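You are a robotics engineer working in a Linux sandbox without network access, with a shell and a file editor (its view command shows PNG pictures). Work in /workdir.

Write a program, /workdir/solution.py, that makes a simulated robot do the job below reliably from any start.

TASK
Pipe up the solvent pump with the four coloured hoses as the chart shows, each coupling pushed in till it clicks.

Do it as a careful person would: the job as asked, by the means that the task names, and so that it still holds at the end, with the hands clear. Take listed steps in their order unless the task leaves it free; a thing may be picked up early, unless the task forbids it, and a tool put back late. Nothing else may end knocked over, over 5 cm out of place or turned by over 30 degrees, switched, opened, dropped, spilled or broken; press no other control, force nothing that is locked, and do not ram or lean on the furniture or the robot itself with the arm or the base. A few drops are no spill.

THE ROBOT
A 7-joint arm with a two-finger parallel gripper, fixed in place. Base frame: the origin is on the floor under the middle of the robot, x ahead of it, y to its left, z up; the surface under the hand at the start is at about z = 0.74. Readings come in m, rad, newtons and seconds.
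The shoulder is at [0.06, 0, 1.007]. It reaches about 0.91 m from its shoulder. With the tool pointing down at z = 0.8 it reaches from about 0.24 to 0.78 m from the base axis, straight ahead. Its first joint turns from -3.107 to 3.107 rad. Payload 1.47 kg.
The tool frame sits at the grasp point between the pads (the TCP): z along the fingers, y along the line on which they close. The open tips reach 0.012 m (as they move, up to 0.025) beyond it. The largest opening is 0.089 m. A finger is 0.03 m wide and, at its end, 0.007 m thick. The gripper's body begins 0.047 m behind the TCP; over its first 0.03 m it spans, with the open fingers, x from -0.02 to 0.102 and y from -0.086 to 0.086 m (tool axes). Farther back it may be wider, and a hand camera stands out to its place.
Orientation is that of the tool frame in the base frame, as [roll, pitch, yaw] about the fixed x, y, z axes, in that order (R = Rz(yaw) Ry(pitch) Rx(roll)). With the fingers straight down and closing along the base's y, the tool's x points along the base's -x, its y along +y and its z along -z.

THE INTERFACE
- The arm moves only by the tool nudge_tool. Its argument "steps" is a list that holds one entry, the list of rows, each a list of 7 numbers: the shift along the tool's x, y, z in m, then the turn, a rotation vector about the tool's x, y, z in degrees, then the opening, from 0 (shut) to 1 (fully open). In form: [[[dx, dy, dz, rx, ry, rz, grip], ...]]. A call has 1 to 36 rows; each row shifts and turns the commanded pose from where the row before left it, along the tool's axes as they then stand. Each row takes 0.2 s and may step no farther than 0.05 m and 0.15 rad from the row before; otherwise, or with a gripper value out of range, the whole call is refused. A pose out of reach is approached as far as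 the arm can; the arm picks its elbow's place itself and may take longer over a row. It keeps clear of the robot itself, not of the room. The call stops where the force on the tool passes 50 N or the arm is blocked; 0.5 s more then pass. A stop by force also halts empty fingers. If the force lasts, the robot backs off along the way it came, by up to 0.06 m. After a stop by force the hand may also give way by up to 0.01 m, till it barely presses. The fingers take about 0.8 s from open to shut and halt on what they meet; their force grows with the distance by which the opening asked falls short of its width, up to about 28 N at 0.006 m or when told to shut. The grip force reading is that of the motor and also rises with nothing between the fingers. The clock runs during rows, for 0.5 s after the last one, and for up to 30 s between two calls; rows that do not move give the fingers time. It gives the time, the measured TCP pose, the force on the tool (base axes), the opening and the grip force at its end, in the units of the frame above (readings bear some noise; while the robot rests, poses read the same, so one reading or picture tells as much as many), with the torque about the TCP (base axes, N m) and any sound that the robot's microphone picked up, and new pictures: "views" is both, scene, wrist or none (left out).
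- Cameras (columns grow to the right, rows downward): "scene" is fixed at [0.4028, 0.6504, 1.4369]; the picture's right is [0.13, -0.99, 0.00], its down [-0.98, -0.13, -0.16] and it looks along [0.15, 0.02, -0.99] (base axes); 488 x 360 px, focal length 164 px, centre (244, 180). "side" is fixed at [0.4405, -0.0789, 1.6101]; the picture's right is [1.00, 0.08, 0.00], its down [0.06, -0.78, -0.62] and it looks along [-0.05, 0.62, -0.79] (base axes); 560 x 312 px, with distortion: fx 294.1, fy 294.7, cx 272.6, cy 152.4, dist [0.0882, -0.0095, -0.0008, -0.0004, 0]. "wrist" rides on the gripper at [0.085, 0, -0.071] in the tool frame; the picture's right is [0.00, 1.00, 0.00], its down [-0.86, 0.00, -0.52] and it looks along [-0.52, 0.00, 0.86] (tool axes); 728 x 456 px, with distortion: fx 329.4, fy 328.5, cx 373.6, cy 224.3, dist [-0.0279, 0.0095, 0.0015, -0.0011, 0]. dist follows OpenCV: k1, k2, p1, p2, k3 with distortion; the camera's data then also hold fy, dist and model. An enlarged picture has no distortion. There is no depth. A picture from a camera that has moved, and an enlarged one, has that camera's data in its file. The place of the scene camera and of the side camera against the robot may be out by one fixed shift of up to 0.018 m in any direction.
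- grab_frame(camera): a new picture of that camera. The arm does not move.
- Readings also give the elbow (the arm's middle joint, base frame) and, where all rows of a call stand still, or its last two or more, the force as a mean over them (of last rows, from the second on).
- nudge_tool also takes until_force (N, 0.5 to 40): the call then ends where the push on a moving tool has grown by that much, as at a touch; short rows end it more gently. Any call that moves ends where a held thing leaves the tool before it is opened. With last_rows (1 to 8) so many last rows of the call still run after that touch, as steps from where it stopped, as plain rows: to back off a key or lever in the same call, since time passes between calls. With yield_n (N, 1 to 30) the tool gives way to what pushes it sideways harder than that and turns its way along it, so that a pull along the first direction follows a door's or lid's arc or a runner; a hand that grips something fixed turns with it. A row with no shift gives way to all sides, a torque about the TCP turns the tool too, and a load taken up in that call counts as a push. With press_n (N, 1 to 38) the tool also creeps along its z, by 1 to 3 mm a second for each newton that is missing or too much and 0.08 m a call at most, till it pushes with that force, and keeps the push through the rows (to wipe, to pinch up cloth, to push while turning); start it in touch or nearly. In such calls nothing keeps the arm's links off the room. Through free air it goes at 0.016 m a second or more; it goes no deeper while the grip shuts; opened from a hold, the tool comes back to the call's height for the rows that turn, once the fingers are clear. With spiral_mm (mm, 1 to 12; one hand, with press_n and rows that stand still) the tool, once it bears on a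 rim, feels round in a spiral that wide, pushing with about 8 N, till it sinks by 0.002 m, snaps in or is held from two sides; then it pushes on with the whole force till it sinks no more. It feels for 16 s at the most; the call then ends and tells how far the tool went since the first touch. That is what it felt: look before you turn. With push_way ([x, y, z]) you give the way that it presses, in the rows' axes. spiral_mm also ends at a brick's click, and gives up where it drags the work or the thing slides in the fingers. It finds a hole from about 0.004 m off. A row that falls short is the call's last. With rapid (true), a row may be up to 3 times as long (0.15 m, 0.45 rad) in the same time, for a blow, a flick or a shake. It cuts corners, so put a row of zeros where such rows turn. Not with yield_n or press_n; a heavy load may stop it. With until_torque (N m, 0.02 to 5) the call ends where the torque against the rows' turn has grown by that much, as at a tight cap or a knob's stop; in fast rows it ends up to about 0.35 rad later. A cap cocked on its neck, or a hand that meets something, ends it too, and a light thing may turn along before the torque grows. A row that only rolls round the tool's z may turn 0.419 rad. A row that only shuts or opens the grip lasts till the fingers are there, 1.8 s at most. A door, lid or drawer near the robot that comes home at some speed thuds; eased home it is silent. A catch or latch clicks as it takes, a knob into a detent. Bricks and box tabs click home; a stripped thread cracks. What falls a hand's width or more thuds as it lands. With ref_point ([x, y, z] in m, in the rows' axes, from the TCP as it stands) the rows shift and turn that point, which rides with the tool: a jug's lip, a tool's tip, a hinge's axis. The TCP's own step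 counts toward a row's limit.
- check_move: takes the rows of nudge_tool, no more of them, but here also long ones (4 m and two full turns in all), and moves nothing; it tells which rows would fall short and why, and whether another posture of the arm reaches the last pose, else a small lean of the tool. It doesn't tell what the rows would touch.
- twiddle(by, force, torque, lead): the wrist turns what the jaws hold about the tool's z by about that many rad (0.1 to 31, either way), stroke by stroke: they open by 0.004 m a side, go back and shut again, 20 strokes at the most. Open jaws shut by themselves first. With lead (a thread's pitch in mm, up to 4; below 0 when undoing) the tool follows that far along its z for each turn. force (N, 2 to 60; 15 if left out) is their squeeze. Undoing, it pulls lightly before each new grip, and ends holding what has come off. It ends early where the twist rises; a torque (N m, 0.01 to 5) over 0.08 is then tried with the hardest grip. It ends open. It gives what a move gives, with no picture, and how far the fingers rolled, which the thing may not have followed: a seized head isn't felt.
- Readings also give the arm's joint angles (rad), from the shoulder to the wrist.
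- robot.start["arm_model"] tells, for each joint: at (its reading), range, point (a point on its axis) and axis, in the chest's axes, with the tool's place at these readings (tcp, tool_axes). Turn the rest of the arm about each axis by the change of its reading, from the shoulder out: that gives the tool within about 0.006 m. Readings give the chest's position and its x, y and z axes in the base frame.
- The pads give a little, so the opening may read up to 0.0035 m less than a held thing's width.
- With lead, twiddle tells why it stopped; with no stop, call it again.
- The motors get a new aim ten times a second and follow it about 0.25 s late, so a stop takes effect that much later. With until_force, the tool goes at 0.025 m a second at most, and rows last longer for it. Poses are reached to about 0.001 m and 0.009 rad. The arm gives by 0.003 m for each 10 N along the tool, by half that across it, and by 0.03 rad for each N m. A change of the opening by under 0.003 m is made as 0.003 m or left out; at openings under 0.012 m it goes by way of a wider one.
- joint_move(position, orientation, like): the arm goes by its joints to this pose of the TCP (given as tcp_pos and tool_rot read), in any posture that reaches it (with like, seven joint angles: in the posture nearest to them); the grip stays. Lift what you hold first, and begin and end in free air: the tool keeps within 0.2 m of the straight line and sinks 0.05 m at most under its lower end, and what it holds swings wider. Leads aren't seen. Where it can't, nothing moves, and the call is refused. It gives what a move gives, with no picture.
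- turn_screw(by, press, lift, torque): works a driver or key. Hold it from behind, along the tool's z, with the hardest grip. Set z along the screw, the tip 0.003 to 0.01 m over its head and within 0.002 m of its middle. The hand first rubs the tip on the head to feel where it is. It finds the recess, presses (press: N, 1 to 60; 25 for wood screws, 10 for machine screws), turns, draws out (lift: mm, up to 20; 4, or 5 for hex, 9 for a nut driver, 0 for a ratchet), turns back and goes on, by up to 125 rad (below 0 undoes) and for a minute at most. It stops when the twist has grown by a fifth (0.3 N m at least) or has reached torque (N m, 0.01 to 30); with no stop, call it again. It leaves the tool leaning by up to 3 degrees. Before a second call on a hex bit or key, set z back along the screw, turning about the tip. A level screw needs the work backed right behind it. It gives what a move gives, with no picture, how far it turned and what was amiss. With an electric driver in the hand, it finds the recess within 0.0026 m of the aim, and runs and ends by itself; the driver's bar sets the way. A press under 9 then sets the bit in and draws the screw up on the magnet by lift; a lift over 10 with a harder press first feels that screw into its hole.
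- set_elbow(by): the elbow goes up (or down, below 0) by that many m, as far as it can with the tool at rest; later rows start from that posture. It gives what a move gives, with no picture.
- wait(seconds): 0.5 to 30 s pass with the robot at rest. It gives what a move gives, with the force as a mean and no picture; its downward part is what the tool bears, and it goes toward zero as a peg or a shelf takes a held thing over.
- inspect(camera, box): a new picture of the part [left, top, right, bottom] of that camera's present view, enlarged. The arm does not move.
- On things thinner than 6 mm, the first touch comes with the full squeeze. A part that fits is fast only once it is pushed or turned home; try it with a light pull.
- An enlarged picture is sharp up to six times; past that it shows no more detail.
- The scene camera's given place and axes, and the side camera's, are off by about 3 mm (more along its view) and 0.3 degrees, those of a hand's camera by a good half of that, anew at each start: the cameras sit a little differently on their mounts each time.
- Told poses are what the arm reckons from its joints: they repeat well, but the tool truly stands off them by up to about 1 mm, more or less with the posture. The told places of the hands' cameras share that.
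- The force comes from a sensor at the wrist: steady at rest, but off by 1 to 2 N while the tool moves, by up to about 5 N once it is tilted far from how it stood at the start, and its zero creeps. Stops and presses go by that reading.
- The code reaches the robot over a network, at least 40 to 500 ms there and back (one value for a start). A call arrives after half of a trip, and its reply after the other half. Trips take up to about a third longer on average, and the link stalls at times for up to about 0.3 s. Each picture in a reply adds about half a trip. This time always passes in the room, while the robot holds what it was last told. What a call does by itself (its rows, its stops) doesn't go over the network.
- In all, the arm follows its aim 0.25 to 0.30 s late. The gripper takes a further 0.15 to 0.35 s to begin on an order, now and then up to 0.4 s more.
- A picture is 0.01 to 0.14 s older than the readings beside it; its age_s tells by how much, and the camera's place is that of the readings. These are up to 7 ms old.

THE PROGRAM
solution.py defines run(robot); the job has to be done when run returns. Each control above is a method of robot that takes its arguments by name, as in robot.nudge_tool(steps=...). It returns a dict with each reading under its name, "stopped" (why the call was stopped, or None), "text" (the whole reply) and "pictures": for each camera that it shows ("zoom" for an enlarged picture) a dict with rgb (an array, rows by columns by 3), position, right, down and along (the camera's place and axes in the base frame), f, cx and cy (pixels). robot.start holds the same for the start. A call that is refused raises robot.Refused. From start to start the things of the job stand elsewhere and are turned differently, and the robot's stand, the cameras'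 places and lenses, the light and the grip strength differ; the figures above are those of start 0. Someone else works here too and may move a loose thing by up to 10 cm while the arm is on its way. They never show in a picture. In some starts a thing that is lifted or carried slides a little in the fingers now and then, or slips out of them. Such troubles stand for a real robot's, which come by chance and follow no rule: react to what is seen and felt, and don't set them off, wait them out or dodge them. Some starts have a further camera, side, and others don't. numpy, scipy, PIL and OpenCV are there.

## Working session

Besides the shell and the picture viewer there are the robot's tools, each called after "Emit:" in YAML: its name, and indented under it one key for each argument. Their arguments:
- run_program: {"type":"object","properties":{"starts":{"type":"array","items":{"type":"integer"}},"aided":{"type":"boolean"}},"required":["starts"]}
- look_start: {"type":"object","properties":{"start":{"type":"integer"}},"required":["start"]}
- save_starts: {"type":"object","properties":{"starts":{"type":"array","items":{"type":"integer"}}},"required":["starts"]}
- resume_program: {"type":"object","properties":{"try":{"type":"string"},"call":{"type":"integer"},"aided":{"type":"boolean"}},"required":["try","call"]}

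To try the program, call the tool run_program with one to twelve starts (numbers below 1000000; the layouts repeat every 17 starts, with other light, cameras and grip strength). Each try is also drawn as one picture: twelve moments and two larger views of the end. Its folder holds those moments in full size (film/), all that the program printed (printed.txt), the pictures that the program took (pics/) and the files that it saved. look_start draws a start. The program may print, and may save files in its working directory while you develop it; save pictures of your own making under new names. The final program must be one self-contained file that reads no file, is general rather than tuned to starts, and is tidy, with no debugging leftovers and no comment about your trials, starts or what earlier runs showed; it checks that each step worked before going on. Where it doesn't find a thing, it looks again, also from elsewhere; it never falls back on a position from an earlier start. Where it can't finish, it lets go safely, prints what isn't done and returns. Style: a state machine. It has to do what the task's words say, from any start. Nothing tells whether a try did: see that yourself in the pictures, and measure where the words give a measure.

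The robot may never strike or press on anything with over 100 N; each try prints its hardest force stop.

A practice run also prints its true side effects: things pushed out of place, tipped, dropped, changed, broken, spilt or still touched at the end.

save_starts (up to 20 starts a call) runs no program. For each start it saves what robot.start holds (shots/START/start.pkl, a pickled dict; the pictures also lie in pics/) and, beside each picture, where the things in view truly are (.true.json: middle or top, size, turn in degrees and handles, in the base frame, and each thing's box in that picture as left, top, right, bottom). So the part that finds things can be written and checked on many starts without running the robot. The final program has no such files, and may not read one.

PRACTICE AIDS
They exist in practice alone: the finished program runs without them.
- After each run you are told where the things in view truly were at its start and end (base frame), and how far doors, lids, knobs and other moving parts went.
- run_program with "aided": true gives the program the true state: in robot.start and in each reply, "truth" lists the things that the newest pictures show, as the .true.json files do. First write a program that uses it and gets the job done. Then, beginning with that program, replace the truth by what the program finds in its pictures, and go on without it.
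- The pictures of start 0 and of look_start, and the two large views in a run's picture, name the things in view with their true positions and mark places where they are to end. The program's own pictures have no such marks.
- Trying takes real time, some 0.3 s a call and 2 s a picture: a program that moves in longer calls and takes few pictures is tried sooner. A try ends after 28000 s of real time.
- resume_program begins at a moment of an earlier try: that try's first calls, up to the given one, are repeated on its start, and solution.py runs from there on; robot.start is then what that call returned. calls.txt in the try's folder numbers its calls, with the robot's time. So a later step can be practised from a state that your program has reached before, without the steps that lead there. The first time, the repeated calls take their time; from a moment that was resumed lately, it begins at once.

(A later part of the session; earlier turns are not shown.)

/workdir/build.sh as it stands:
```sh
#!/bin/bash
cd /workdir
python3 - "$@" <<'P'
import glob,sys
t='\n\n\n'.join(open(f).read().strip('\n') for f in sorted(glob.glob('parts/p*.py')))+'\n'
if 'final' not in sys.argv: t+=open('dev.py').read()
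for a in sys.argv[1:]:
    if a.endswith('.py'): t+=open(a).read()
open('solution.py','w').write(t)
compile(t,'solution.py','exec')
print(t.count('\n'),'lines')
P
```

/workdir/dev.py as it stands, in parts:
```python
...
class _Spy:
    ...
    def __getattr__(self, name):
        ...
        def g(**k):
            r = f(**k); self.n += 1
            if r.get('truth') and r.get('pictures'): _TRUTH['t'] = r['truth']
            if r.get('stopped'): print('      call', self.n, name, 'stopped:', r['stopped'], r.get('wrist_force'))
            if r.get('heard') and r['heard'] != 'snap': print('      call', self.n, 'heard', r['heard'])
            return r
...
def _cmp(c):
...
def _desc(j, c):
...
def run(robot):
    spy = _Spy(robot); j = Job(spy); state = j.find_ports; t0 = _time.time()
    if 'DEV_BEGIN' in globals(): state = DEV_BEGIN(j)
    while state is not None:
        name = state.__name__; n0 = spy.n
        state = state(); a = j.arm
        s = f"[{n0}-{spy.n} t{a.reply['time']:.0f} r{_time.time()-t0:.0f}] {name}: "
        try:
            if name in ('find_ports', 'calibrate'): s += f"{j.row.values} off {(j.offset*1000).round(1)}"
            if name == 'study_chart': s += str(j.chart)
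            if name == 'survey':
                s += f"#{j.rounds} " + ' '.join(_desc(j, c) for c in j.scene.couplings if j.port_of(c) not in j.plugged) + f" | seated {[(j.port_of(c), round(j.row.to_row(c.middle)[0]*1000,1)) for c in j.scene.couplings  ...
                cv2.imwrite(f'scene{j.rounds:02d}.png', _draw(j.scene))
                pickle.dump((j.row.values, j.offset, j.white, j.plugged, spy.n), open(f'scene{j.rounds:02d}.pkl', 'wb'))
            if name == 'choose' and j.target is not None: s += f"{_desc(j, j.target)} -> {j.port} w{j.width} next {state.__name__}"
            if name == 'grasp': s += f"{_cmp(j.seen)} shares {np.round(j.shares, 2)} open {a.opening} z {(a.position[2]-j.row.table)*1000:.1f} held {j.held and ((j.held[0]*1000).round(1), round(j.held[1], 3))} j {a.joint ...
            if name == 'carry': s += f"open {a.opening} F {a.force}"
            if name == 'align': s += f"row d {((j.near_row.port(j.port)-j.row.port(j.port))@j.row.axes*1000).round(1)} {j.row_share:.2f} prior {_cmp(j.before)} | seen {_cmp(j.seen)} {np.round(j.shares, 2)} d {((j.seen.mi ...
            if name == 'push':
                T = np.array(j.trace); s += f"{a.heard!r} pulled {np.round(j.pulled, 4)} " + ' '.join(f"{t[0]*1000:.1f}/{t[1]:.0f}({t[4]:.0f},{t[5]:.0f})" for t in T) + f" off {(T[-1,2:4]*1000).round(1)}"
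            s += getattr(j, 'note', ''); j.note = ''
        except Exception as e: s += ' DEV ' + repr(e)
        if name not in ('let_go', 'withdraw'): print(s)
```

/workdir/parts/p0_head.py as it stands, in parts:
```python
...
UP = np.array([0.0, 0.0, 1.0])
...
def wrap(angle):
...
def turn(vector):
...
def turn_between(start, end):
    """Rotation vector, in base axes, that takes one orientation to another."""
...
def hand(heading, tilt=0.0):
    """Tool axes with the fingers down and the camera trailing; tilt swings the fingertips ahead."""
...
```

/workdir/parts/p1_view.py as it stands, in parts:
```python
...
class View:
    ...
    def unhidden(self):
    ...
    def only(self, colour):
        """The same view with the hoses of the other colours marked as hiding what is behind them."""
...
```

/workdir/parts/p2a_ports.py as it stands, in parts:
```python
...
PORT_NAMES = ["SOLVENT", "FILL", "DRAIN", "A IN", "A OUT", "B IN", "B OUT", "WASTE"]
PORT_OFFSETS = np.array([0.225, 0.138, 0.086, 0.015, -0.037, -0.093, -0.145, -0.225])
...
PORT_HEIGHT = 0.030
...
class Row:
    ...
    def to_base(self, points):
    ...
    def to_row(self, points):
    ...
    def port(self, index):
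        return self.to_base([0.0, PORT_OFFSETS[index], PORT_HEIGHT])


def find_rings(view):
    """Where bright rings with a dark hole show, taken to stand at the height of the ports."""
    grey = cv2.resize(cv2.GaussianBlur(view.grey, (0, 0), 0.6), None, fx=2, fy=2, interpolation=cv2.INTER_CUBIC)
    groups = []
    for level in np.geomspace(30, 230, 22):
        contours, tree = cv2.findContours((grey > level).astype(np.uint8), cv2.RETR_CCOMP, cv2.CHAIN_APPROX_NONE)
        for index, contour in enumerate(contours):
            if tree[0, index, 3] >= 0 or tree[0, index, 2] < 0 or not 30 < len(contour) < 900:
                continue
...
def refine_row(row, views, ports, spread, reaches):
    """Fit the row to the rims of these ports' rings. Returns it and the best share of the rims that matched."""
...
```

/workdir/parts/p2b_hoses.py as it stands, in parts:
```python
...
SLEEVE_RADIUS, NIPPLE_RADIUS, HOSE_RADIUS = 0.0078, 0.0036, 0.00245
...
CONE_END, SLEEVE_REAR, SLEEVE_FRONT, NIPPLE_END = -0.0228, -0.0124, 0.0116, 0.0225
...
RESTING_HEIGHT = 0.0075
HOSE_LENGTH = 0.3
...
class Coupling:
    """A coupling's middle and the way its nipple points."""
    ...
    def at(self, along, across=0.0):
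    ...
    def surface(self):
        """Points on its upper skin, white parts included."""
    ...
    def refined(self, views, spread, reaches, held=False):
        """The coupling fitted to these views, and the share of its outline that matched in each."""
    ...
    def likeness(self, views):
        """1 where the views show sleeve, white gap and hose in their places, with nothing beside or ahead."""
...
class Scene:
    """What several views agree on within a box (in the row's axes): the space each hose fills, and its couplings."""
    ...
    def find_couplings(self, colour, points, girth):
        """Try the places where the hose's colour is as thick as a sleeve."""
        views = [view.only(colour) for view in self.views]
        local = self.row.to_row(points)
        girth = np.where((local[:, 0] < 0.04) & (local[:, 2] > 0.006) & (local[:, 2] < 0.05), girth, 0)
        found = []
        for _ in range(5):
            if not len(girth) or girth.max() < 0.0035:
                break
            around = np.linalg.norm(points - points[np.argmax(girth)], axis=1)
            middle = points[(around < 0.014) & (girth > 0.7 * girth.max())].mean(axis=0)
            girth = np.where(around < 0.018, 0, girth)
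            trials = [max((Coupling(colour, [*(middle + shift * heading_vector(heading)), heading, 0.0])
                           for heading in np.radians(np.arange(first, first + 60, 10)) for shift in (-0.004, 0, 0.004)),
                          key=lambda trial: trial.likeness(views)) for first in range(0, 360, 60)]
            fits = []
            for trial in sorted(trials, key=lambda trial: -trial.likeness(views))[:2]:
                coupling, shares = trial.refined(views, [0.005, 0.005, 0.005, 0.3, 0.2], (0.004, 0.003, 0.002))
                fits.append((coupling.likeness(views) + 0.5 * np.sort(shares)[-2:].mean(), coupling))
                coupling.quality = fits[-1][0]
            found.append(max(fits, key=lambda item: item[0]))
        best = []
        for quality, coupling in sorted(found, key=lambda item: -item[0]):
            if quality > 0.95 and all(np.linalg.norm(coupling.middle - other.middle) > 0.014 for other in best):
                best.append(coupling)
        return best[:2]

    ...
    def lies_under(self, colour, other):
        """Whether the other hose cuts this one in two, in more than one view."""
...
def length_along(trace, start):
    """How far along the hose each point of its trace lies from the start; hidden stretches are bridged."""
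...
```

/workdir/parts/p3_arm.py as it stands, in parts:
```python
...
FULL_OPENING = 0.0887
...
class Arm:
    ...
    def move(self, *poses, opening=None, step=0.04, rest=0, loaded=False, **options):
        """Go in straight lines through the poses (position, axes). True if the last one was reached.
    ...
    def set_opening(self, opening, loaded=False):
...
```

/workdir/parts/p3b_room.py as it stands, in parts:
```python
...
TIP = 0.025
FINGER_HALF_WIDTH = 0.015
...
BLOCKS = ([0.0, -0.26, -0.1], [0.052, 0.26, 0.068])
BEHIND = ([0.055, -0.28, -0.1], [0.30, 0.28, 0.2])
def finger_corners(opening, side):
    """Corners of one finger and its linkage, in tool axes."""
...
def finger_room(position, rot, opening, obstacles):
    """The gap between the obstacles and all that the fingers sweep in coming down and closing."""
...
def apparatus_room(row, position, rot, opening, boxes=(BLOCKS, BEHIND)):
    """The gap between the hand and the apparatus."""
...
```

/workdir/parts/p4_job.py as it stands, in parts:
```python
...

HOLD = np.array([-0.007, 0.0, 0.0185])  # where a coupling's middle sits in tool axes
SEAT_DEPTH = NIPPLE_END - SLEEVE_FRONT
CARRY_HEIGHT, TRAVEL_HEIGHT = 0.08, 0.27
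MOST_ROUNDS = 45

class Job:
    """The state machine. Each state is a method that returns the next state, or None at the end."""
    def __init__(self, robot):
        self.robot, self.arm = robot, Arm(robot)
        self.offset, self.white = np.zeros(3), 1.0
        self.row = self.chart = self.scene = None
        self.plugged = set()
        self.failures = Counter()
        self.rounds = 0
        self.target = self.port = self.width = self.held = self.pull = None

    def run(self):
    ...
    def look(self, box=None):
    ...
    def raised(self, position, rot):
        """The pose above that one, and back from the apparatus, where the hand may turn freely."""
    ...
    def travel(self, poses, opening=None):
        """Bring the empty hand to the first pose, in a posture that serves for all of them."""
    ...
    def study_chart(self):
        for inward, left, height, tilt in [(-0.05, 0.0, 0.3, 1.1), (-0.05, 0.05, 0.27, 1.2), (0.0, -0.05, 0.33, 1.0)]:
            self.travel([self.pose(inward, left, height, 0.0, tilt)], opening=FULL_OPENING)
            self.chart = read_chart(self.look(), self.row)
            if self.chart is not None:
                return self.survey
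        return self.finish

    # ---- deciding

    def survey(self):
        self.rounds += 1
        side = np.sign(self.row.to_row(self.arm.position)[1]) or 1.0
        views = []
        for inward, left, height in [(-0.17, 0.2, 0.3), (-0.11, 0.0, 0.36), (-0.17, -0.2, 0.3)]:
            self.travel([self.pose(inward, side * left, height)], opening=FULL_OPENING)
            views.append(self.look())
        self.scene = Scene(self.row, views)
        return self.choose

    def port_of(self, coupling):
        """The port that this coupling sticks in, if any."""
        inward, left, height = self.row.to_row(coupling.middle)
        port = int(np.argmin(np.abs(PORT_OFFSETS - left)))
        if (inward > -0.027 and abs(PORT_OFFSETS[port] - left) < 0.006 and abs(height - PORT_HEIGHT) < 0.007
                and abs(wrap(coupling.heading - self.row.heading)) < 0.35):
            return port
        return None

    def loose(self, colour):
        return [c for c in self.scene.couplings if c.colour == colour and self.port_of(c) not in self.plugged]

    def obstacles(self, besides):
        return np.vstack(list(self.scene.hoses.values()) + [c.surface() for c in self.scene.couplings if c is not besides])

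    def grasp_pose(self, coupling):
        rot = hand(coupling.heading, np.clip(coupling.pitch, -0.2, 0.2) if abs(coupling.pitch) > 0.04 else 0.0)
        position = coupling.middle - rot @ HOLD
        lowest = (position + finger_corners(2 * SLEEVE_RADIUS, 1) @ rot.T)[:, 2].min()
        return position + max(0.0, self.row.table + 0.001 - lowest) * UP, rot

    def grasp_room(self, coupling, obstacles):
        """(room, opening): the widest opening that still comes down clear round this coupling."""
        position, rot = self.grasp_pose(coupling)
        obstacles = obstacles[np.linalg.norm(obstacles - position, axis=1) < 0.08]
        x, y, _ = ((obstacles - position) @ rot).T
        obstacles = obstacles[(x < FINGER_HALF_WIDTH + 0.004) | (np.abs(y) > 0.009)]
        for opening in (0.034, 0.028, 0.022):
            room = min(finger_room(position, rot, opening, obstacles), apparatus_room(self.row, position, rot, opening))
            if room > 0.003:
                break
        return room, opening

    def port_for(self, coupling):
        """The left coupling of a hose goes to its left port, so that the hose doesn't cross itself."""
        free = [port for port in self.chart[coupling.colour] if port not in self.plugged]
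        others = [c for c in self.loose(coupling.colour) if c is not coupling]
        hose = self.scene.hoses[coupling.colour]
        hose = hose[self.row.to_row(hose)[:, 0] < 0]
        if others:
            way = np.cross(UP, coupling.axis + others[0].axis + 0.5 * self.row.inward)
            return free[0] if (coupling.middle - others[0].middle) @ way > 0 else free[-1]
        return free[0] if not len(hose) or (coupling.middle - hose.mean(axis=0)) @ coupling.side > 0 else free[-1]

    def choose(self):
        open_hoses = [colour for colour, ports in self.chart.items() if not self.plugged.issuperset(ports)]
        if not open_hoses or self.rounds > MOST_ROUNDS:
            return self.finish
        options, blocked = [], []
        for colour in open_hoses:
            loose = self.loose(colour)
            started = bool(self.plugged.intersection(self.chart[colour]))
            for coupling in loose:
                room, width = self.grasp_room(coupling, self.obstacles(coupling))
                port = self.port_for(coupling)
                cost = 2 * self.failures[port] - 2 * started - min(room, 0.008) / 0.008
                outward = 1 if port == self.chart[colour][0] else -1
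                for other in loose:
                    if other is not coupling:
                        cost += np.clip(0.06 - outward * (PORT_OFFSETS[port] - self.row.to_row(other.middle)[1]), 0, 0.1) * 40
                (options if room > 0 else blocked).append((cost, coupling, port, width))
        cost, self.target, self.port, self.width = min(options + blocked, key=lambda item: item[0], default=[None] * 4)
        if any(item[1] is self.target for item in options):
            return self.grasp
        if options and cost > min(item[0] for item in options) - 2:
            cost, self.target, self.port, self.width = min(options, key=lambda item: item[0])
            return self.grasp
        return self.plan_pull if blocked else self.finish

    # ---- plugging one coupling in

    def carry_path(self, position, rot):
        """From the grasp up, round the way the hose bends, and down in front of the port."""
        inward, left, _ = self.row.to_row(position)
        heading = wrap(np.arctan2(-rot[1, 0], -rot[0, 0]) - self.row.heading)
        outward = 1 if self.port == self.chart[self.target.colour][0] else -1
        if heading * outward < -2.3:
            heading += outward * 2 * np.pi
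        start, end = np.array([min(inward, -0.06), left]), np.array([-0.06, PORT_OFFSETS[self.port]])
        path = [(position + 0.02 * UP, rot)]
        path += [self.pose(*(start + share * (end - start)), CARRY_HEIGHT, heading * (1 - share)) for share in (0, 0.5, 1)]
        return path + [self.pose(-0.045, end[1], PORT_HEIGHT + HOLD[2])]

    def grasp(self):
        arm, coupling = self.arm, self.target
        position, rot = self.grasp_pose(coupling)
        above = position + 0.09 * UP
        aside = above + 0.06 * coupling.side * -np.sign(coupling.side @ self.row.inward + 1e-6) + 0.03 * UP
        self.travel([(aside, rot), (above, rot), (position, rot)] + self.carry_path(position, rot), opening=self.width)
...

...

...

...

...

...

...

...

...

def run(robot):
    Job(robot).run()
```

```bash
cd /workdir && python3 - <<'E'
s=open('parts/p2b_hoses.py').read()
s=s.replace('''                fits.append((coupling.likeness(views) + 0.5 * np.sort(shares)[-2:].mean(), coupling))
''','''                seated = self.row.port_of(coupling) is not None
                fits.append((coupling.likeness(views) + 0.5 * np.sort(shares)[-2:].mean() + 0.3 * seated, coupling))
''')
open('parts/p2b_hoses.py','w').write(s)
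s=open('parts/p2a_ports.py').read()
s=s.replace('''        return self.to_base([0.0, PORT_OFFSETS[index], PORT_HEIGHT])
''','''        return self.to_base([0.0, PORT_OFFSETS[index], PORT_HEIGHT])

    def port_of(self, coupling):
        """The port that this coupling sticks in, if any."""
        inward, left, height = self.to_row(coupling.middle)
        port = int(np.argmin(np.abs(PORT_OFFSETS - left)))
        if (inward > -0.024 and abs(PORT_OFFSETS[port] - left) < 0.006 and abs(height - PORT_HEIGHT) < 0.007
                and abs(wrap(coupling.heading - self.heading)) < 0.35):
            return port
        return None
''')
open('parts/p2a_ports.py','w').write(s)
E
cat > parts/p3c_plan.py <<'E'
# ---------------------------------------------------------------------------- where to take hold

HOLD = np.array([-0.007, 0.0, 0.0185])  # where a coupling's middle is to sit, in tool axes
HOSE_OPENING = 0.02


def heading_of(rot):
    return np.arctan2(rot[1, 1], rot[0, 1]) - np.pi / 2


def obstacles_in(scene, coupling=None, colour=None):
    """Points on all hoses and couplings, but for that coupling and the hose of that colour."""
    return np.vstack([points for own, points in scene.hoses.items() if own != colour]
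                     + [other.surface() for other in scene.couplings if other is not coupling])


def sleeve_grasp(row, coupling, obstacles):
    """(room, pose, opening): the widest opening that comes down clear round the coupling's sleeve."""
    obstacles = obstacles[np.linalg.norm(obstacles - coupling.middle, axis=1) < 0.07]
    behind = (obstacles - coupling.middle) @ coupling.axis < CONE_END - 0.003
    obstacles = obstacles[~behind | (np.abs((obstacles - coupling.middle) @ coupling.side) > 0.009)]
    best = (-np.inf, None, None)
    for tilt in {np.clip(coupling.pitch, -0.4, 0.3), np.clip(0.0, coupling.pitch - 0.03, coupling.pitch + 0.2)}:
        rot = hand(coupling.heading, tilt)
        position = coupling.middle - rot @ HOLD
        lowest = (position + finger_corners(2 * SLEEVE_RADIUS, 1) @ rot.T)[:, 2].min()
        position = position + max(0.0, row.table + 0.0007 - lowest) * UP
        for opening in (0.032, 0.027, 0.022):
            room = min(finger_room(position, rot, opening, obstacles), apparatus_room(row, position, rot, opening))
            if room > 0.003:
                break
        room -= 0.01 * abs(tilt - coupling.pitch)
        if room > best[0]:
            best = (room, (position, rot), opening)
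    return best


def hose_grasps(scene, colour, trace, boxes=(BLOCKS, BEHIND)):
    """For straight, level stretches of the hose's trace: (room, index in the trace, pose)."""
    row, others = scene.row, obstacles_in(scene, colour=colour)
    for index, point in enumerate(trace):
        near = trace[np.linalg.norm(trace - point, axis=1) < 0.017]
        if len(near) < 4:
            continue
        middle = near.mean(axis=0)
        _, spreads, (way, _, _) = np.linalg.svd(near - middle)
        if spreads[1] > 0.35 * spreads[0] or abs(way[2]) > 0.5:
            continue
        middle += way * (way @ (point - middle))
        strands = trace[np.linalg.norm(np.cross(trace - middle, way), axis=1) > 0.009]
        obstacles = np.vstack([others, strands[np.abs((strands - middle) @ way) < FINGER_HALF_WIDTH]])
        obstacles = obstacles[np.linalg.norm(obstacles - middle, axis=1) < 0.07]
        position = np.array([middle[0], middle[1], max(row.table, middle[2] - 0.007) + TIP])
        for sign in (1, -1):
            rot = hand(np.arctan2(sign * way[1], sign * way[0]))
            room = min(finger_room(position, rot, HOSE_OPENING, obstacles),
                       apparatus_room(row, position, rot, HOSE_OPENING, boxes))
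            if room > 0:
                yield room, index, (position, rot)


def free_place(scene, coupling, grip, anchor, slack, least_shift):
    """(cost, position, swing): where to bring the grip on the hose so that the coupling comes to lie clear."""
    row = scene.row
    flat = cKDTree(obstacles_in(scene, coupling, coupling.colour)[:, :2])
    places = row.to_base(np.mgrid[-0.24:-0.05:0.01, -0.29:0.291:0.01, 0:1].reshape(3, -1).T)
    shifts = np.linalg.norm((places - grip)[:, :2], axis=1)
    usable = (shifts > least_shift) & (shifts < 0.2)
    if anchor is not None:
        usable &= np.linalg.norm(places - anchor, axis=1) < slack
    places, shifts = places[usable], shifts[usable]
    footprint = coupling.at(*np.array(list(product([-0.022, -0.007, 0.008, 0.02], [-0.012, 0.0, 0.012]))).T)
    footprint = np.vstack([footprint, np.linspace(coupling.middle, grip, 4)]) - grip
    best = (np.inf, None, 0.0)
    for swing in np.radians([0, -25, 25, -50, 50]) if len(places) else ():
        points = places[:, None] + footprint @ turn(swing * UP).T
        gaps = flat.query(points[..., :2])[0]
        room = np.minimum(gaps[:, :12].min(axis=1), -row.to_row(points)[..., 0].max(axis=1) - 0.01)
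        cost = (8 * shifts + 0.4 * abs(swing) + 0.3 * abs(wrap(coupling.heading + swing - row.heading))
                - 3 * np.minimum(room, 0.025) / 0.025 - np.minimum(gaps[:, 12:].min(axis=1), 0.015) / 0.015)
        if cost.min() < best[0]:
            best = (cost.min(), places[np.argmin(cost)], swing)
    return best

E
python3 - <<'E'
s=open('/workdir/parts/p4_job.py').read()
a=s.index("    # ---- deciding")
head=s[:a].replace("HOLD = np.array([-0.007, 0.0, 0.0185])  # where a coupling's middle sits in tool axes\n","")
head=head.replace("        self.target = self.port = self.width = self.held = self.pull = None\n","        self.mishaps = []\n        self.target = self.port = self.width = self.held = self.pull = None\n")
body='''    # ---- deciding

    def survey(self):
        self.rounds += 1
        side = np.sign(self.row.to_row(self.arm.position)[1]) or 1.0
        views = []
        for inward, left, height in [(-0.13, 0.22, 0.29), (-0.2, 0.08, 0.33), (-0.2, -0.08, 0.33), (-0.13, -0.22, 0.29)]:
            self.travel([self.pose(inward, side * left, height)], opening=FULL_OPENING)
            views.append(self.look())
        self.scene = Scene(self.row, views, (-0.33, -0.42, 0.0025), (0.04, 0.42, 0.07))
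        return self.choose

    def loose(self, colour):
        return [c for c in self.scene.couplings if c.colour == colour and self.row.port_of(c) not in self.plugged]

    def free_ports(self, colour):
        return [port for port in self.chart[colour] if port not in self.plugged]

    def troubles(self, point):
        """How often taking hold at this place came to nothing."""
        return sum(np.linalg.norm(point - place) < 0.012 for place in self.mishaps)

    def port_for(self, coupling):
        """The left coupling of a hose goes to its left port, so that the hose doesn't cross itself."""
        free = self.free_ports(coupling.colour)
        others = [c for c in self.loose(coupling.colour) if c is not coupling]
        hose = self.scene.hoses[coupling.colour]
        if self.row.port_of(coupling) in free:
            return self.row.port_of(coupling)
        if others:
            way = np.cross(UP, coupling.axis + others[0].axis + 0.5 * self.row.inward)
            return free[0] if (coupling.middle - others[0].middle) @ way > 0 else free[-1]
        return free[0] if not len(hose) or (coupling.middle - hose.mean(axis=0)) @ coupling.side > 0 else free[-1]

    def choose(self):
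        """Weigh plugging in each loose coupling against freeing it first."""
        unfinished = [colour for colour in self.chart if self.free_ports(colour)]
        if not unfinished or self.rounds > MOST_ROUNDS:
            return self.finish
        options = []
        for colour in unfinished:
            loose, free = self.loose(colour), self.free_ports(colour)
            burden = 3 * sum(self.scene.lies_under(colour, other) for other in unfinished if other != colour)
            burden += self.failures[colour] - 3 * (len(free) == 1)
            if len(loose) < len(free):
                options.append((burden + 2.5, colour, None, None))
                burden += 1
            for coupling in loose:
                room, _, width = sleeve_grasp(self.row, coupling, obstacles_in(self.scene, coupling))
                port = self.port_for(coupling)
                outward = 1 if port == self.chart[colour][0] else -1
                crossing = sum(np.clip(0.06 - outward * (PORT_OFFSETS[port] - self.row.to_row(other.middle)[1]), 0, 0.1)
                               for other in loose if other is not coupling)
                cost = burden + 30 * crossing
                if room > 0 and self.troubles(coupling.middle) < 2:
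                    options.append((cost - min(room, 0.008) / 0.008, colour, coupling, port))
                else:
                    options.append((cost + 2.2, colour, coupling, None))
        self.options = sorted(options, key=lambda option: option[0])
        for _, self.colour, self.target, self.port in self.options:
            if self.port is not None:
                return self.grasp
            self.pull = self.plan_pull() if self.target is not None else self.plan_fetch()
            if self.pull is not None:
                return self.take_hose
        return self.finish

    def mishap(self, place, then):
        self.mishaps.append(place)
        self.failures[self.colour] += 0.5
        return then

    # ---- plugging one coupling in

    def carry_path(self, position, rot):
        """From the grasp up, round the way the hose bends, and down in front of the port."""
        inward, left, _ = self.row.to_row(position)
        heading = wrap(heading_of(rot) - self.row.heading)
        outward = 1 if self.port == self.chart[self.colour][0] else -1
        if heading * outward < -2.3:
            heading += outward * 2 * np.pi
        start, end = np.array([min(inward, -0.06), left]), np.array([-0.06, PORT_OFFSETS[self.port]])
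        if self.row.port_of(self.target) is None:
            path = [(position + 0.02 * UP - 0.004 * self.row.inward, rot)]
        else:
            path = [(position - 0.02 * self.row.inward, rot)]
        path += [self.pose(*(start + share * (end - start)), CARRY_HEIGHT, heading * (1 - share)) for share in (0, 0.5, 1)]
        return path + [self.pose(-0.045, end[1], PORT_HEIGHT + HOLD[2])]

    def look_at(self, point):
        """An enlarged picture round that point."""
        x, y, z = (point - self.arm.position) @ self.arm.rot - self.mount
        column, line = np.array([y, -0.856 * x - 0.518 * z]) / (0.856 * z - 0.518 * x) * 329.4 + [373.6, 224.3]
        column, line = int(np.clip(column, 120, 607)), int(np.clip(line, 75, 380))
        return self.look([column - 120, line - 75, column + 120, line + 75])

    mount = np.array([0.085, 0, -0.07])

    def grasp(self):
        """Measure the coupling from two places near by, then take it by its sleeve."""
        arm, row, coupling = self.arm, self.row, self.target
        obstacles = obstacles_in(self.scene, coupling)
        _, (position, rot), width = sleeve_grasp(row, coupling, obstacles)
        above = (position + 0.085 * UP, rot)
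        aside = (position + 0.11 * UP - 0.06 * coupling.side * np.copysign(1, coupling.side @ row.inward), rot)
        self.travel([aside, above, (position, rot)] + self.carry_path(position, rot), opening=width)
        views = [self.look_at(coupling.middle).only(self.colour)]
        arm.move(above, rest=1)
        views.append(self.look_at(coupling.middle).only(self.colour))
        coupling, shares = coupling.refined(views, [0.004, 0.004, 0.003, 0.2, 0.1], (0.004, 0.002, 0.001))
        self.raw = coupling
        pitch = coupling.pitch * (abs(coupling.pitch) > 0.03)
        resting = row.table + RESTING_HEIGHT * np.cos(pitch) + SLEEVE_FRONT * abs(np.sin(pitch))
        if coupling.middle[2] < resting + 0.0018:
            coupling = Coupling(self.colour, [*coupling.middle[:2], resting, coupling.heading, pitch])
            coupling, _ = coupling.refined(views[1:], [0.002, 0.002, 1e-6, 0.03, 1e-6], (0.002, 0.001))
        self.shares, self.seen = shares, coupling
        room, (position, rot), width = sleeve_grasp(row, coupling, obstacles)
        if min(shares) < 0.5 or room < -0.003:
            return self.mishap(self.target.middle, self.withdraw)
        if not self.descend(position, rot, width):
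            return self.mishap(self.target.middle, self.withdraw)
        arm.set_opening(0.0)
        if not 0.011 < arm.opening < 0.0165:
            return self.mishap(self.target.middle, self.let_go)
        self.held = ((coupling.middle - arm.position) @ arm.rot * [1, 0, 1], np.arcsin(-coupling.axis @ arm.rot[:, 2]))
        return self.carry

    def descend(self, position, rot, opening):
        """Come down gently to the pose. False if the fingers meet something on the way."""
        arm = self.arm
        arm.move((position + 0.035 * UP, rot), opening=opening, rest=2)
        aim = position + np.clip(position + 0.035 * UP - arm.position, -0.002, 0.002)
        arm.move((aim + 0.005 * UP, rot), step=0.005, until_force=5)
        if not arm.reply["stopped"]:
            arm.move((aim, rot), step=0.002, until_force=5)
        return arm.position[2] < position[2] + 0.002

    def carry(self):
        arm = self.arm
        arrived = arm.move(*self.carry_path(arm.position, arm.rot), step=0.02, rest=2, until_force=10)
        self.attempts = 0
        if arm.opening < 0.009:
            return self.mishap(self.target.middle, self.let_go)
        return self.align if arrived else self.mishap(self.target.middle, self.put_down)

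    def in_hand(self):
        middle, pitch = self.held
        axis = self.arm.rot @ [-np.cos(pitch), 0, -np.sin(pitch)]
        return Coupling(self.colour, [*(self.arm.position + self.arm.rot @ middle), np.arctan2(axis[1], axis[0]), np.arcsin(axis[2])])

    def align(self):
        """Measure the port, and the coupling in the fingers, from just in front of the port."""
        near = [port for port in range(8) if abs(port - self.port) <= 1]
        self.near_row, self.row_share = refine_row(self.row, [self.look()], near, [0.001, 0.002, 0.001, 0.001], (0.002, 0.001))
        view = self.look([284, 240, 464, 360]).unhidden()
        self.before = self.in_hand()
        self.seen, self.shares = self.before.refined([view], [0.003, 0.0005, 0.002, 0.01, 0.1], (0.003, 0.0015, 0.0008), True)
        return self.push

    def push(self):
        """Push the nipple straight in, giving way sideways, till it snaps."""
        arm, inward = self.arm, self.row.inward
        middle, pitch = self.held
        rot = hand(self.row.heading, np.clip(-pitch, -0.07, 0.25))
        nipple = middle + NIPPLE_END * np.array([-np.cos(pitch), 0, -np.sin(pitch)])
        mouth = self.near_row.port(self.port) - rot @ nipple + self.row.axes[:, 1:] @ SEARCH[self.attempts]
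        arm.move((mouth - 0.003 * inward, rot), step=0.005, rest=2)
        zero, arm.heard = arm.force, ""
        arm.move((arm.aim + (mouth - arm.position) + 0.002 * inward + 0.0005 * UP, arm.aim_rot), step=0.0015, rest=2, loaded=True)
        self.trace = []
        for _ in range(25):
            depth, force = (arm.position - mouth) @ inward, arm.force - zero
            thrust = -force @ inward
            aside = force + thrust * inward
            self.trace.append((depth, thrust, *((arm.position - mouth) @ self.row.axes)[1:], *(aside @ self.row.axes)[1:]))
            if "snap" in arm.heard or thrust > 26 or (thrust > 8 and depth < 0.002):
                break
            step = (0.0022 * inward + 0.0005 * UP) * (np.linalg.norm(aside) < 4) + np.clip(0.0002 * aside, -0.001, 0.001)
            arm.move((arm.aim + step, turn(0.7 * turn_between(arm.rot, rot)) @ arm.aim_rot), rest=2, loaded=True)
        home = arm.position
        arm.move((home - 0.003 * inward, arm.rot), step=0.003, rest=3, loaded=True)
        self.pulled = ((arm.force - zero) @ inward, (arm.position - home) @ inward)
        if "snap" in arm.heard and (home - arm.position) @ inward < 0.0015:
            self.plugged.add(self.port)
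            arm.move((home, arm.aim_rot), rest=1, loaded=True)
            return self.let_go
        arm.move((mouth - 0.016 * inward, rot), step=0.003, rest=1)
        self.attempts += 1
        if self.attempts < len(SEARCH) and depth < 0.003:
            return self.push
        return self.mishap(self.target.middle, self.put_down)

    def put_down(self):
        arm = self.arm
        inward, left, _ = self.row.to_row(arm.position)
        position, _ = self.pose(min(inward, -0.075), left, TIP + 0.002)
        arm.move((position * [1, 1, 0] + arm.position[2] * UP, arm.rot), until_force=8)
        arm.move((arm.position * [1, 1, 0] + position[2] * UP, arm.rot), step=0.003, until_force=4)
        return self.let_go

    def let_go(self):
        self.arm.set_opening(self.arm.opening + 0.012, loaded=True)
        return self.withdraw

    def withdraw(self):
        arm = self.arm
        arm.move((arm.aim + 0.06 * UP, arm.aim_rot), self.raised(arm.aim, arm.aim_rot), step=0.03)
        return self.survey

    # ---- freeing a coupling by its hose

    def plan_pull(self):
        """The grasp on the hose just behind a hemmed-in coupling, and the way to a clear place."""
        scene, coupling = self.scene, self.target
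        trace = scene.trace(self.colour)
        lengths = length_along(trace, coupling.at(CONE_END))
        grasps = [(abs(lengths[index] - 0.03) / 0.03 - min(room, 0.008) / 0.004 + 3 * self.troubles(pose[0])
                   + 0.2 * abs(wrap(heading_of(pose[1]) - self.row.heading)), lengths[index], pose)
                  for room, index, pose in hose_grasps(scene, self.colour, trace) if lengths[index] < 0.2]
        if not grasps:
            return None
        _, length, (position, rot) = min(grasps, key=lambda grasp: grasp[0])
        anchors = [self.row.port(port) - 0.04 * self.row.inward for port in self.chart[self.colour] if port in self.plugged]
        _, place, swing = free_place(scene, coupling, position, anchors[0] if anchors else None,
                                     HOSE_LENGTH - length - 0.05, 0.025)
        if place is None:
            return None
        back = (position - coupling.middle) * [1, 1, 0]
        drawn = position + 0.025 * back / np.linalg.norm(back) + 0.012 * UP
        if apparatus_room(self.row, drawn, rot, 0.005) < 0.002:
            drawn = position + 0.012 * UP
        height, end_rot = CARRY_HEIGHT + 0.5 * length, turn(swing * UP) @ rot
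        return [(position, rot), (drawn, rot), (drawn * [1, 1, 0] + (self.row.table + height) * UP, rot),
                (place + height * UP, end_rot), (place + (TIP + 0.004) * UP, end_rot)]

    def plan_fetch(self):
        return None

    def take_hose(self):
        arm = self.arm
        position, rot = self.pull[0]
        self.travel([(position + 0.1 * UP, rot)] + self.pull, opening=HOSE_OPENING)
        self.mishaps.append(position)
        self.failures[self.colour] += 0.5
        self.descend(position - 0.0015 * UP, rot, HOSE_OPENING)
        if arm.position[2] > position[2] + 0.003:
            return self.withdraw
        arm.move((arm.position + 0.0008 * UP, rot))
        arm.set_opening(0.0)
        self.note = f"open {arm.opening} z {(arm.position[2] - self.row.table) * 1000:.1f} path {[(self.row.to_row(p) * 1000).round().tolist() for p, _ in self.pull]}"
        return self.move_hose if 0.0008 < arm.opening < 0.007 else self.let_go

    def move_hose(self):
        arm = self.arm
        if not arm.move(*self.pull[1:-1], step=0.02, until_force=8):
            return self.put_down
        arm.move(self.pull[-1], step=0.004, until_force=4)
        return self.let_go

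    def finish(self):
        missing = [PORT_NAMES[port] for port in range(8) if port not in self.plugged]
        print("Not connected: " + ", ".join(missing) if missing else "All four hoses are connected.")


def run(robot):
    Job(robot).run()
'''
head=head.replace("MOST_ROUNDS = 45","MOST_ROUNDS = 20\nSEARCH = 0.001 * np.array([(0, 0), (0, 2), (0, -2), (2, 0), (-2, 0), (0, 4), (0, -4)])")
open('/workdir/parts/p4_job.py','w').write(head+body)
s=open('/workdir/dev.py').read()
s=s.replace("j.port_of","j.row.port_of").replace("round(j.row.to_row(c.middle)[0]*1000,1)","round(float(j.row.to_row(c.middle)[0])*1000,1)")
s=s.replace('''            if name == 'choose' and j.target is not None: s += f"{_desc(j, j.target)} -> {j.port} w{j.width} next {state.__name__}"''',
'''            if name == 'choose' and state.__name__ != 'finish': s += f"{j.target and _desc(j, j.target)} -> {j.port} {state.__name__} | " + ' '.join(f"{o[1][0]}{o[3]}:{o[0]:.1f}" for o in j.options)''')
s=s.replace('''s += f"{_cmp(j.seen)} shares''','''s += f"raw z{(j.raw.middle[2]-j.row.table)*1000:.1f} p{np.degrees(j.raw.pitch):.1f} {_cmp(j.seen)} shares''').replace("round(j.held[1], 3)","round(float(j.held[1]), 3)")
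s=s.replace("        if name not in ('let_go', 'withdraw'): print(s)","        if name not in ('let_go', 'withdraw'): print(s, file=log, flush=True)")
s=s.replace("def run(robot):\n","def run(robot):\n    global log\n    log = open('log.txt', 'w')\n")
s=s.replace("r['stopped'], r.get('wrist_force'))","r['stopped'][:60], r.get('wrist_force'), file=log)").replace("'heard', r['heard'])","'heard', r['heard'], file=log)")
open('/workdir/dev.py','w').write(s)
E
./build.sh
```

```text
1215 lines
```

Emit:
run_program:
  starts: [5,7,1]
  aided: true

```text
start 5: the program ran to its end; ended at 1122 s after 543 calls; force stops 0; side effects: none; picture: runs/011_start5/film.png
truly, at the start (base frame, m): green hose middle [0.382, 0.312, 0.743]; green coupling middle [0.474, 0.363, 0.747], turned -91.0 degrees; green coupling middle [0.472, 0.259, 0.747], turned -91.0 degrees; red hose middle [0.403, 0.162, 0.743]; red coupling middle [0.496, 0.21, 0.747], turned -93.0 degrees; red coupling middle [0.491, 0.106, 0.747], turned -93.0 degrees; blue hose middle [0.471, 0.037, 0.743]; blue coupling middle [0.564, 0.086, 0.747], turned -92.0 degrees; blue coupling middle [0.56, -0.018, 0.747], turned -92.0 degrees; yellow hose middle [0.452, -0.087, 0.743]; yellow coupling middle [0.556, -0.074, 0.747], turned -113.0 degrees; yellow coupling middle [0.516, -0.17, 0.747], turned -113.0 degrees; spares carton middle [0.825, -0.31, 0.975], turned -93.0 degrees
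truly, at the end (base frame, m): green hose middle [0.494, 0.113, 0.757]; green coupling middle [0.577, 0.172, 0.749], turned -91.0 degrees; green coupling middle [0.588, 0.053, 0.77], turned -90.0 degrees; red hose middle [0.373, 0.332, 0.743]; red coupling middle [0.436, 0.397, 0.747], turned -80.0 degrees; red coupling middle [0.478, 0.334, 0.747], turned -62.0 degrees; blue hose middle [0.511, 0.21, 0.759]; blue coupling middle [0.588, 0.314, 0.77], turned -88.0 degrees; blue coupling middle [0.588, 0.106, 0.77], turned -92.0 degrees; yellow hose middle [0.506, 0.087, 0.755]; yellow coupling middle [0.588, 0.176, 0.77], turned -89.0 degrees; yellow coupling middle [0.588, -0.003, 0.77], turned -90.0 degrees; spares carton middle [0.825, -0.31, 0.975], turned -93.0 degrees; spares carton middle [0.825, -0.382, 0.975], turned -90.0 degrees
Not connected: FILL, B OUT, WASTE

start 7: the program ran to its end; ended at 1053 s after 500 calls; force stops 0; side effects: none; picture: runs/011_start7/film.png
truly, at the start (base frame, m): green hose middle [0.366, 0.29, 0.743]; green coupling middle [0.461, 0.333, 0.747], turned -95.0 degrees; green coupling middle [0.452, 0.229, 0.747], turned -95.0 degrees; red hose middle [0.372, 0.144, 0.743]; red coupling middle [0.476, 0.161, 0.747], turned -111.0 degrees; red coupling middle [0.439, 0.064, 0.747], turned -110.0 degrees; blue hose middle [0.354, -0.026, 0.743]; blue coupling middle [0.451, 0.011, 0.747], turned -99.0 degrees; blue coupling middle [0.436, -0.092, 0.747], turned -99.0 degrees; yellow hose middle [0.353, -0.247, 0.743]; yellow coupling middle [0.404, -0.156, 0.747], turned -59.0 degrees; yellow coupling middle [0.458, -0.245, 0.747], turned -59.0 degrees
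truly, at the end (base frame, m): green hose middle [0.366, 0.29, 0.743]; green coupling middle [0.461, 0.333, 0.747], turned -95.0 degrees; green coupling middle [0.452, 0.229, 0.747], turned -95.0 degrees; red hose middle [0.397, -0.146, 0.758]; red coupling middle [0.488, -0.105, 0.77], turned -90.0 degrees; red coupling middle [0.488, -0.185, 0.77], turned -90.0 degrees; blue hose middle [0.41, 0.161, 0.762]; blue coupling middle [0.487, 0.265, 0.77], turned -89.0 degrees; blue coupling middle [0.488, 0.055, 0.77], turned -90.0 degrees; yellow hose middle [0.238, -0.269, 0.738]; yellow coupling middle [0.322, -0.229, 0.747], turned -90.0 degrees; yellow coupling middle [0.319, -0.253, 0.748], turned -48.0 degrees
Not connected: FILL, DRAIN, A OUT, B IN

start 1: the program ran to its end; ended at 1247 s after 557 calls; force stops 0; side effects: none; picture: runs/011_start1/film.png
truly, at the start (base frame, m): green hose middle [0.278, 0.372, 0.743]; green coupling middle [0.336, 0.459, 0.747], turned -64.0 degrees; green coupling middle [0.382, 0.366, 0.747], turned -64.0 degrees; red hose middle [0.356, 0.202, 0.749]; red coupling middle [0.462, 0.22, 0.748], turned -111.0 degrees; red coupling middle [0.416, 0.11, 0.748], turned -119.0 degrees; blue hose middle [0.35, 0.184, 0.743]; blue coupling middle [0.413, 0.26, 0.747], turned -74.0 degrees; blue coupling middle [0.458, 0.162, 0.747], turned -76.0 degrees; yellow hose middle [0.333, -0.004, 0.743]; yellow coupling middle [0.432, 0.028, 0.747], turned -102.0 degrees; yellow coupling middle [0.41, -0.074, 0.747], turned -102.0 degrees
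truly, at the end (base frame, m): green hose middle [0.255, 0.361, 0.742]; green coupling middle [0.304, 0.479, 0.747], turned -48.0 degrees; green coupling middle [0.362, 0.294, 0.747], turned -97.0 degrees; red hose middle [0.397, 0.004, 0.758]; red coupling middle [0.488, 0.045, 0.77], turned -90.0 degrees; red coupling middle [0.488, -0.035, 0.77], turned -90.0 degrees; blue hose middle [0.408, 0.406, 0.757]; blue coupling middle [0.488, 0.415, 0.77], turned -90.0 degrees; blue coupling middle [0.403, 0.502, 0.75], turned 18.0 degrees; yellow hose middle [0.404, 0.187, 0.76]; yellow coupling middle [0.487, 0.276, 0.77], turned -89.0 degrees; yellow coupling middle [0.488, 0.097, 0.77], turned -91.0 degrees; spares carton middle [0.725, -0.21, 0.975], turned -93.0 degrees; spares carton middle [0.725, -0.282, 0.975], turned -90.0 degrees
Not connected: FILL, A OUT
```

```bash
cd /workdir; ls runs; wc -l parts/*.py dev.py; ls runs/011_start1 | head -50
```

```text
002_start1
003_start1
004_start1
005_start1
006_start1
008_start6
009_start10
009_start15
009_start2
009_start3
009_start6
009_start9
010_start5
011_start1
011_start5
011_start7
   45 parts/p0_head.py
  158 parts/p1_view.py
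  126 parts/p2a_ports.py
  176 parts/p2b_hoses.py
  151 parts/p3_arm.py
   33 parts/p3b_room.py
   84 parts/p3c_plan.py
  373 parts/p4_job.py
   62 dev.py
 1208 total
calls.txt
film
film.png
log.txt
pics
printed.txt
scene01.pkl
scene01.png
scene02.pkl
scene02.png
scene03.pkl
scene03.png
scene04.pkl
scene04.png
scene05.pkl
scene05.png
scene06.pkl
scene06.png
scene07.pkl
scene07.png
scene08.pkl
scene08.png
scene09.pkl
scene09.png
scene10.pkl
scene10.png
scene11.pkl
scene11.png
scene12.pkl
scene12.png
scene13.pkl
scene13.png
scene14.pkl
scene14.png
scene15.pkl
scene15.png
scene16.pkl
scene16.png
scene17.pkl
scene17.png
scene18.pkl
scene18.png
scene19.pkl
scene19.png
scene20.pkl
scene20.png
scene21.pkl
scene21.png
solution.py
```

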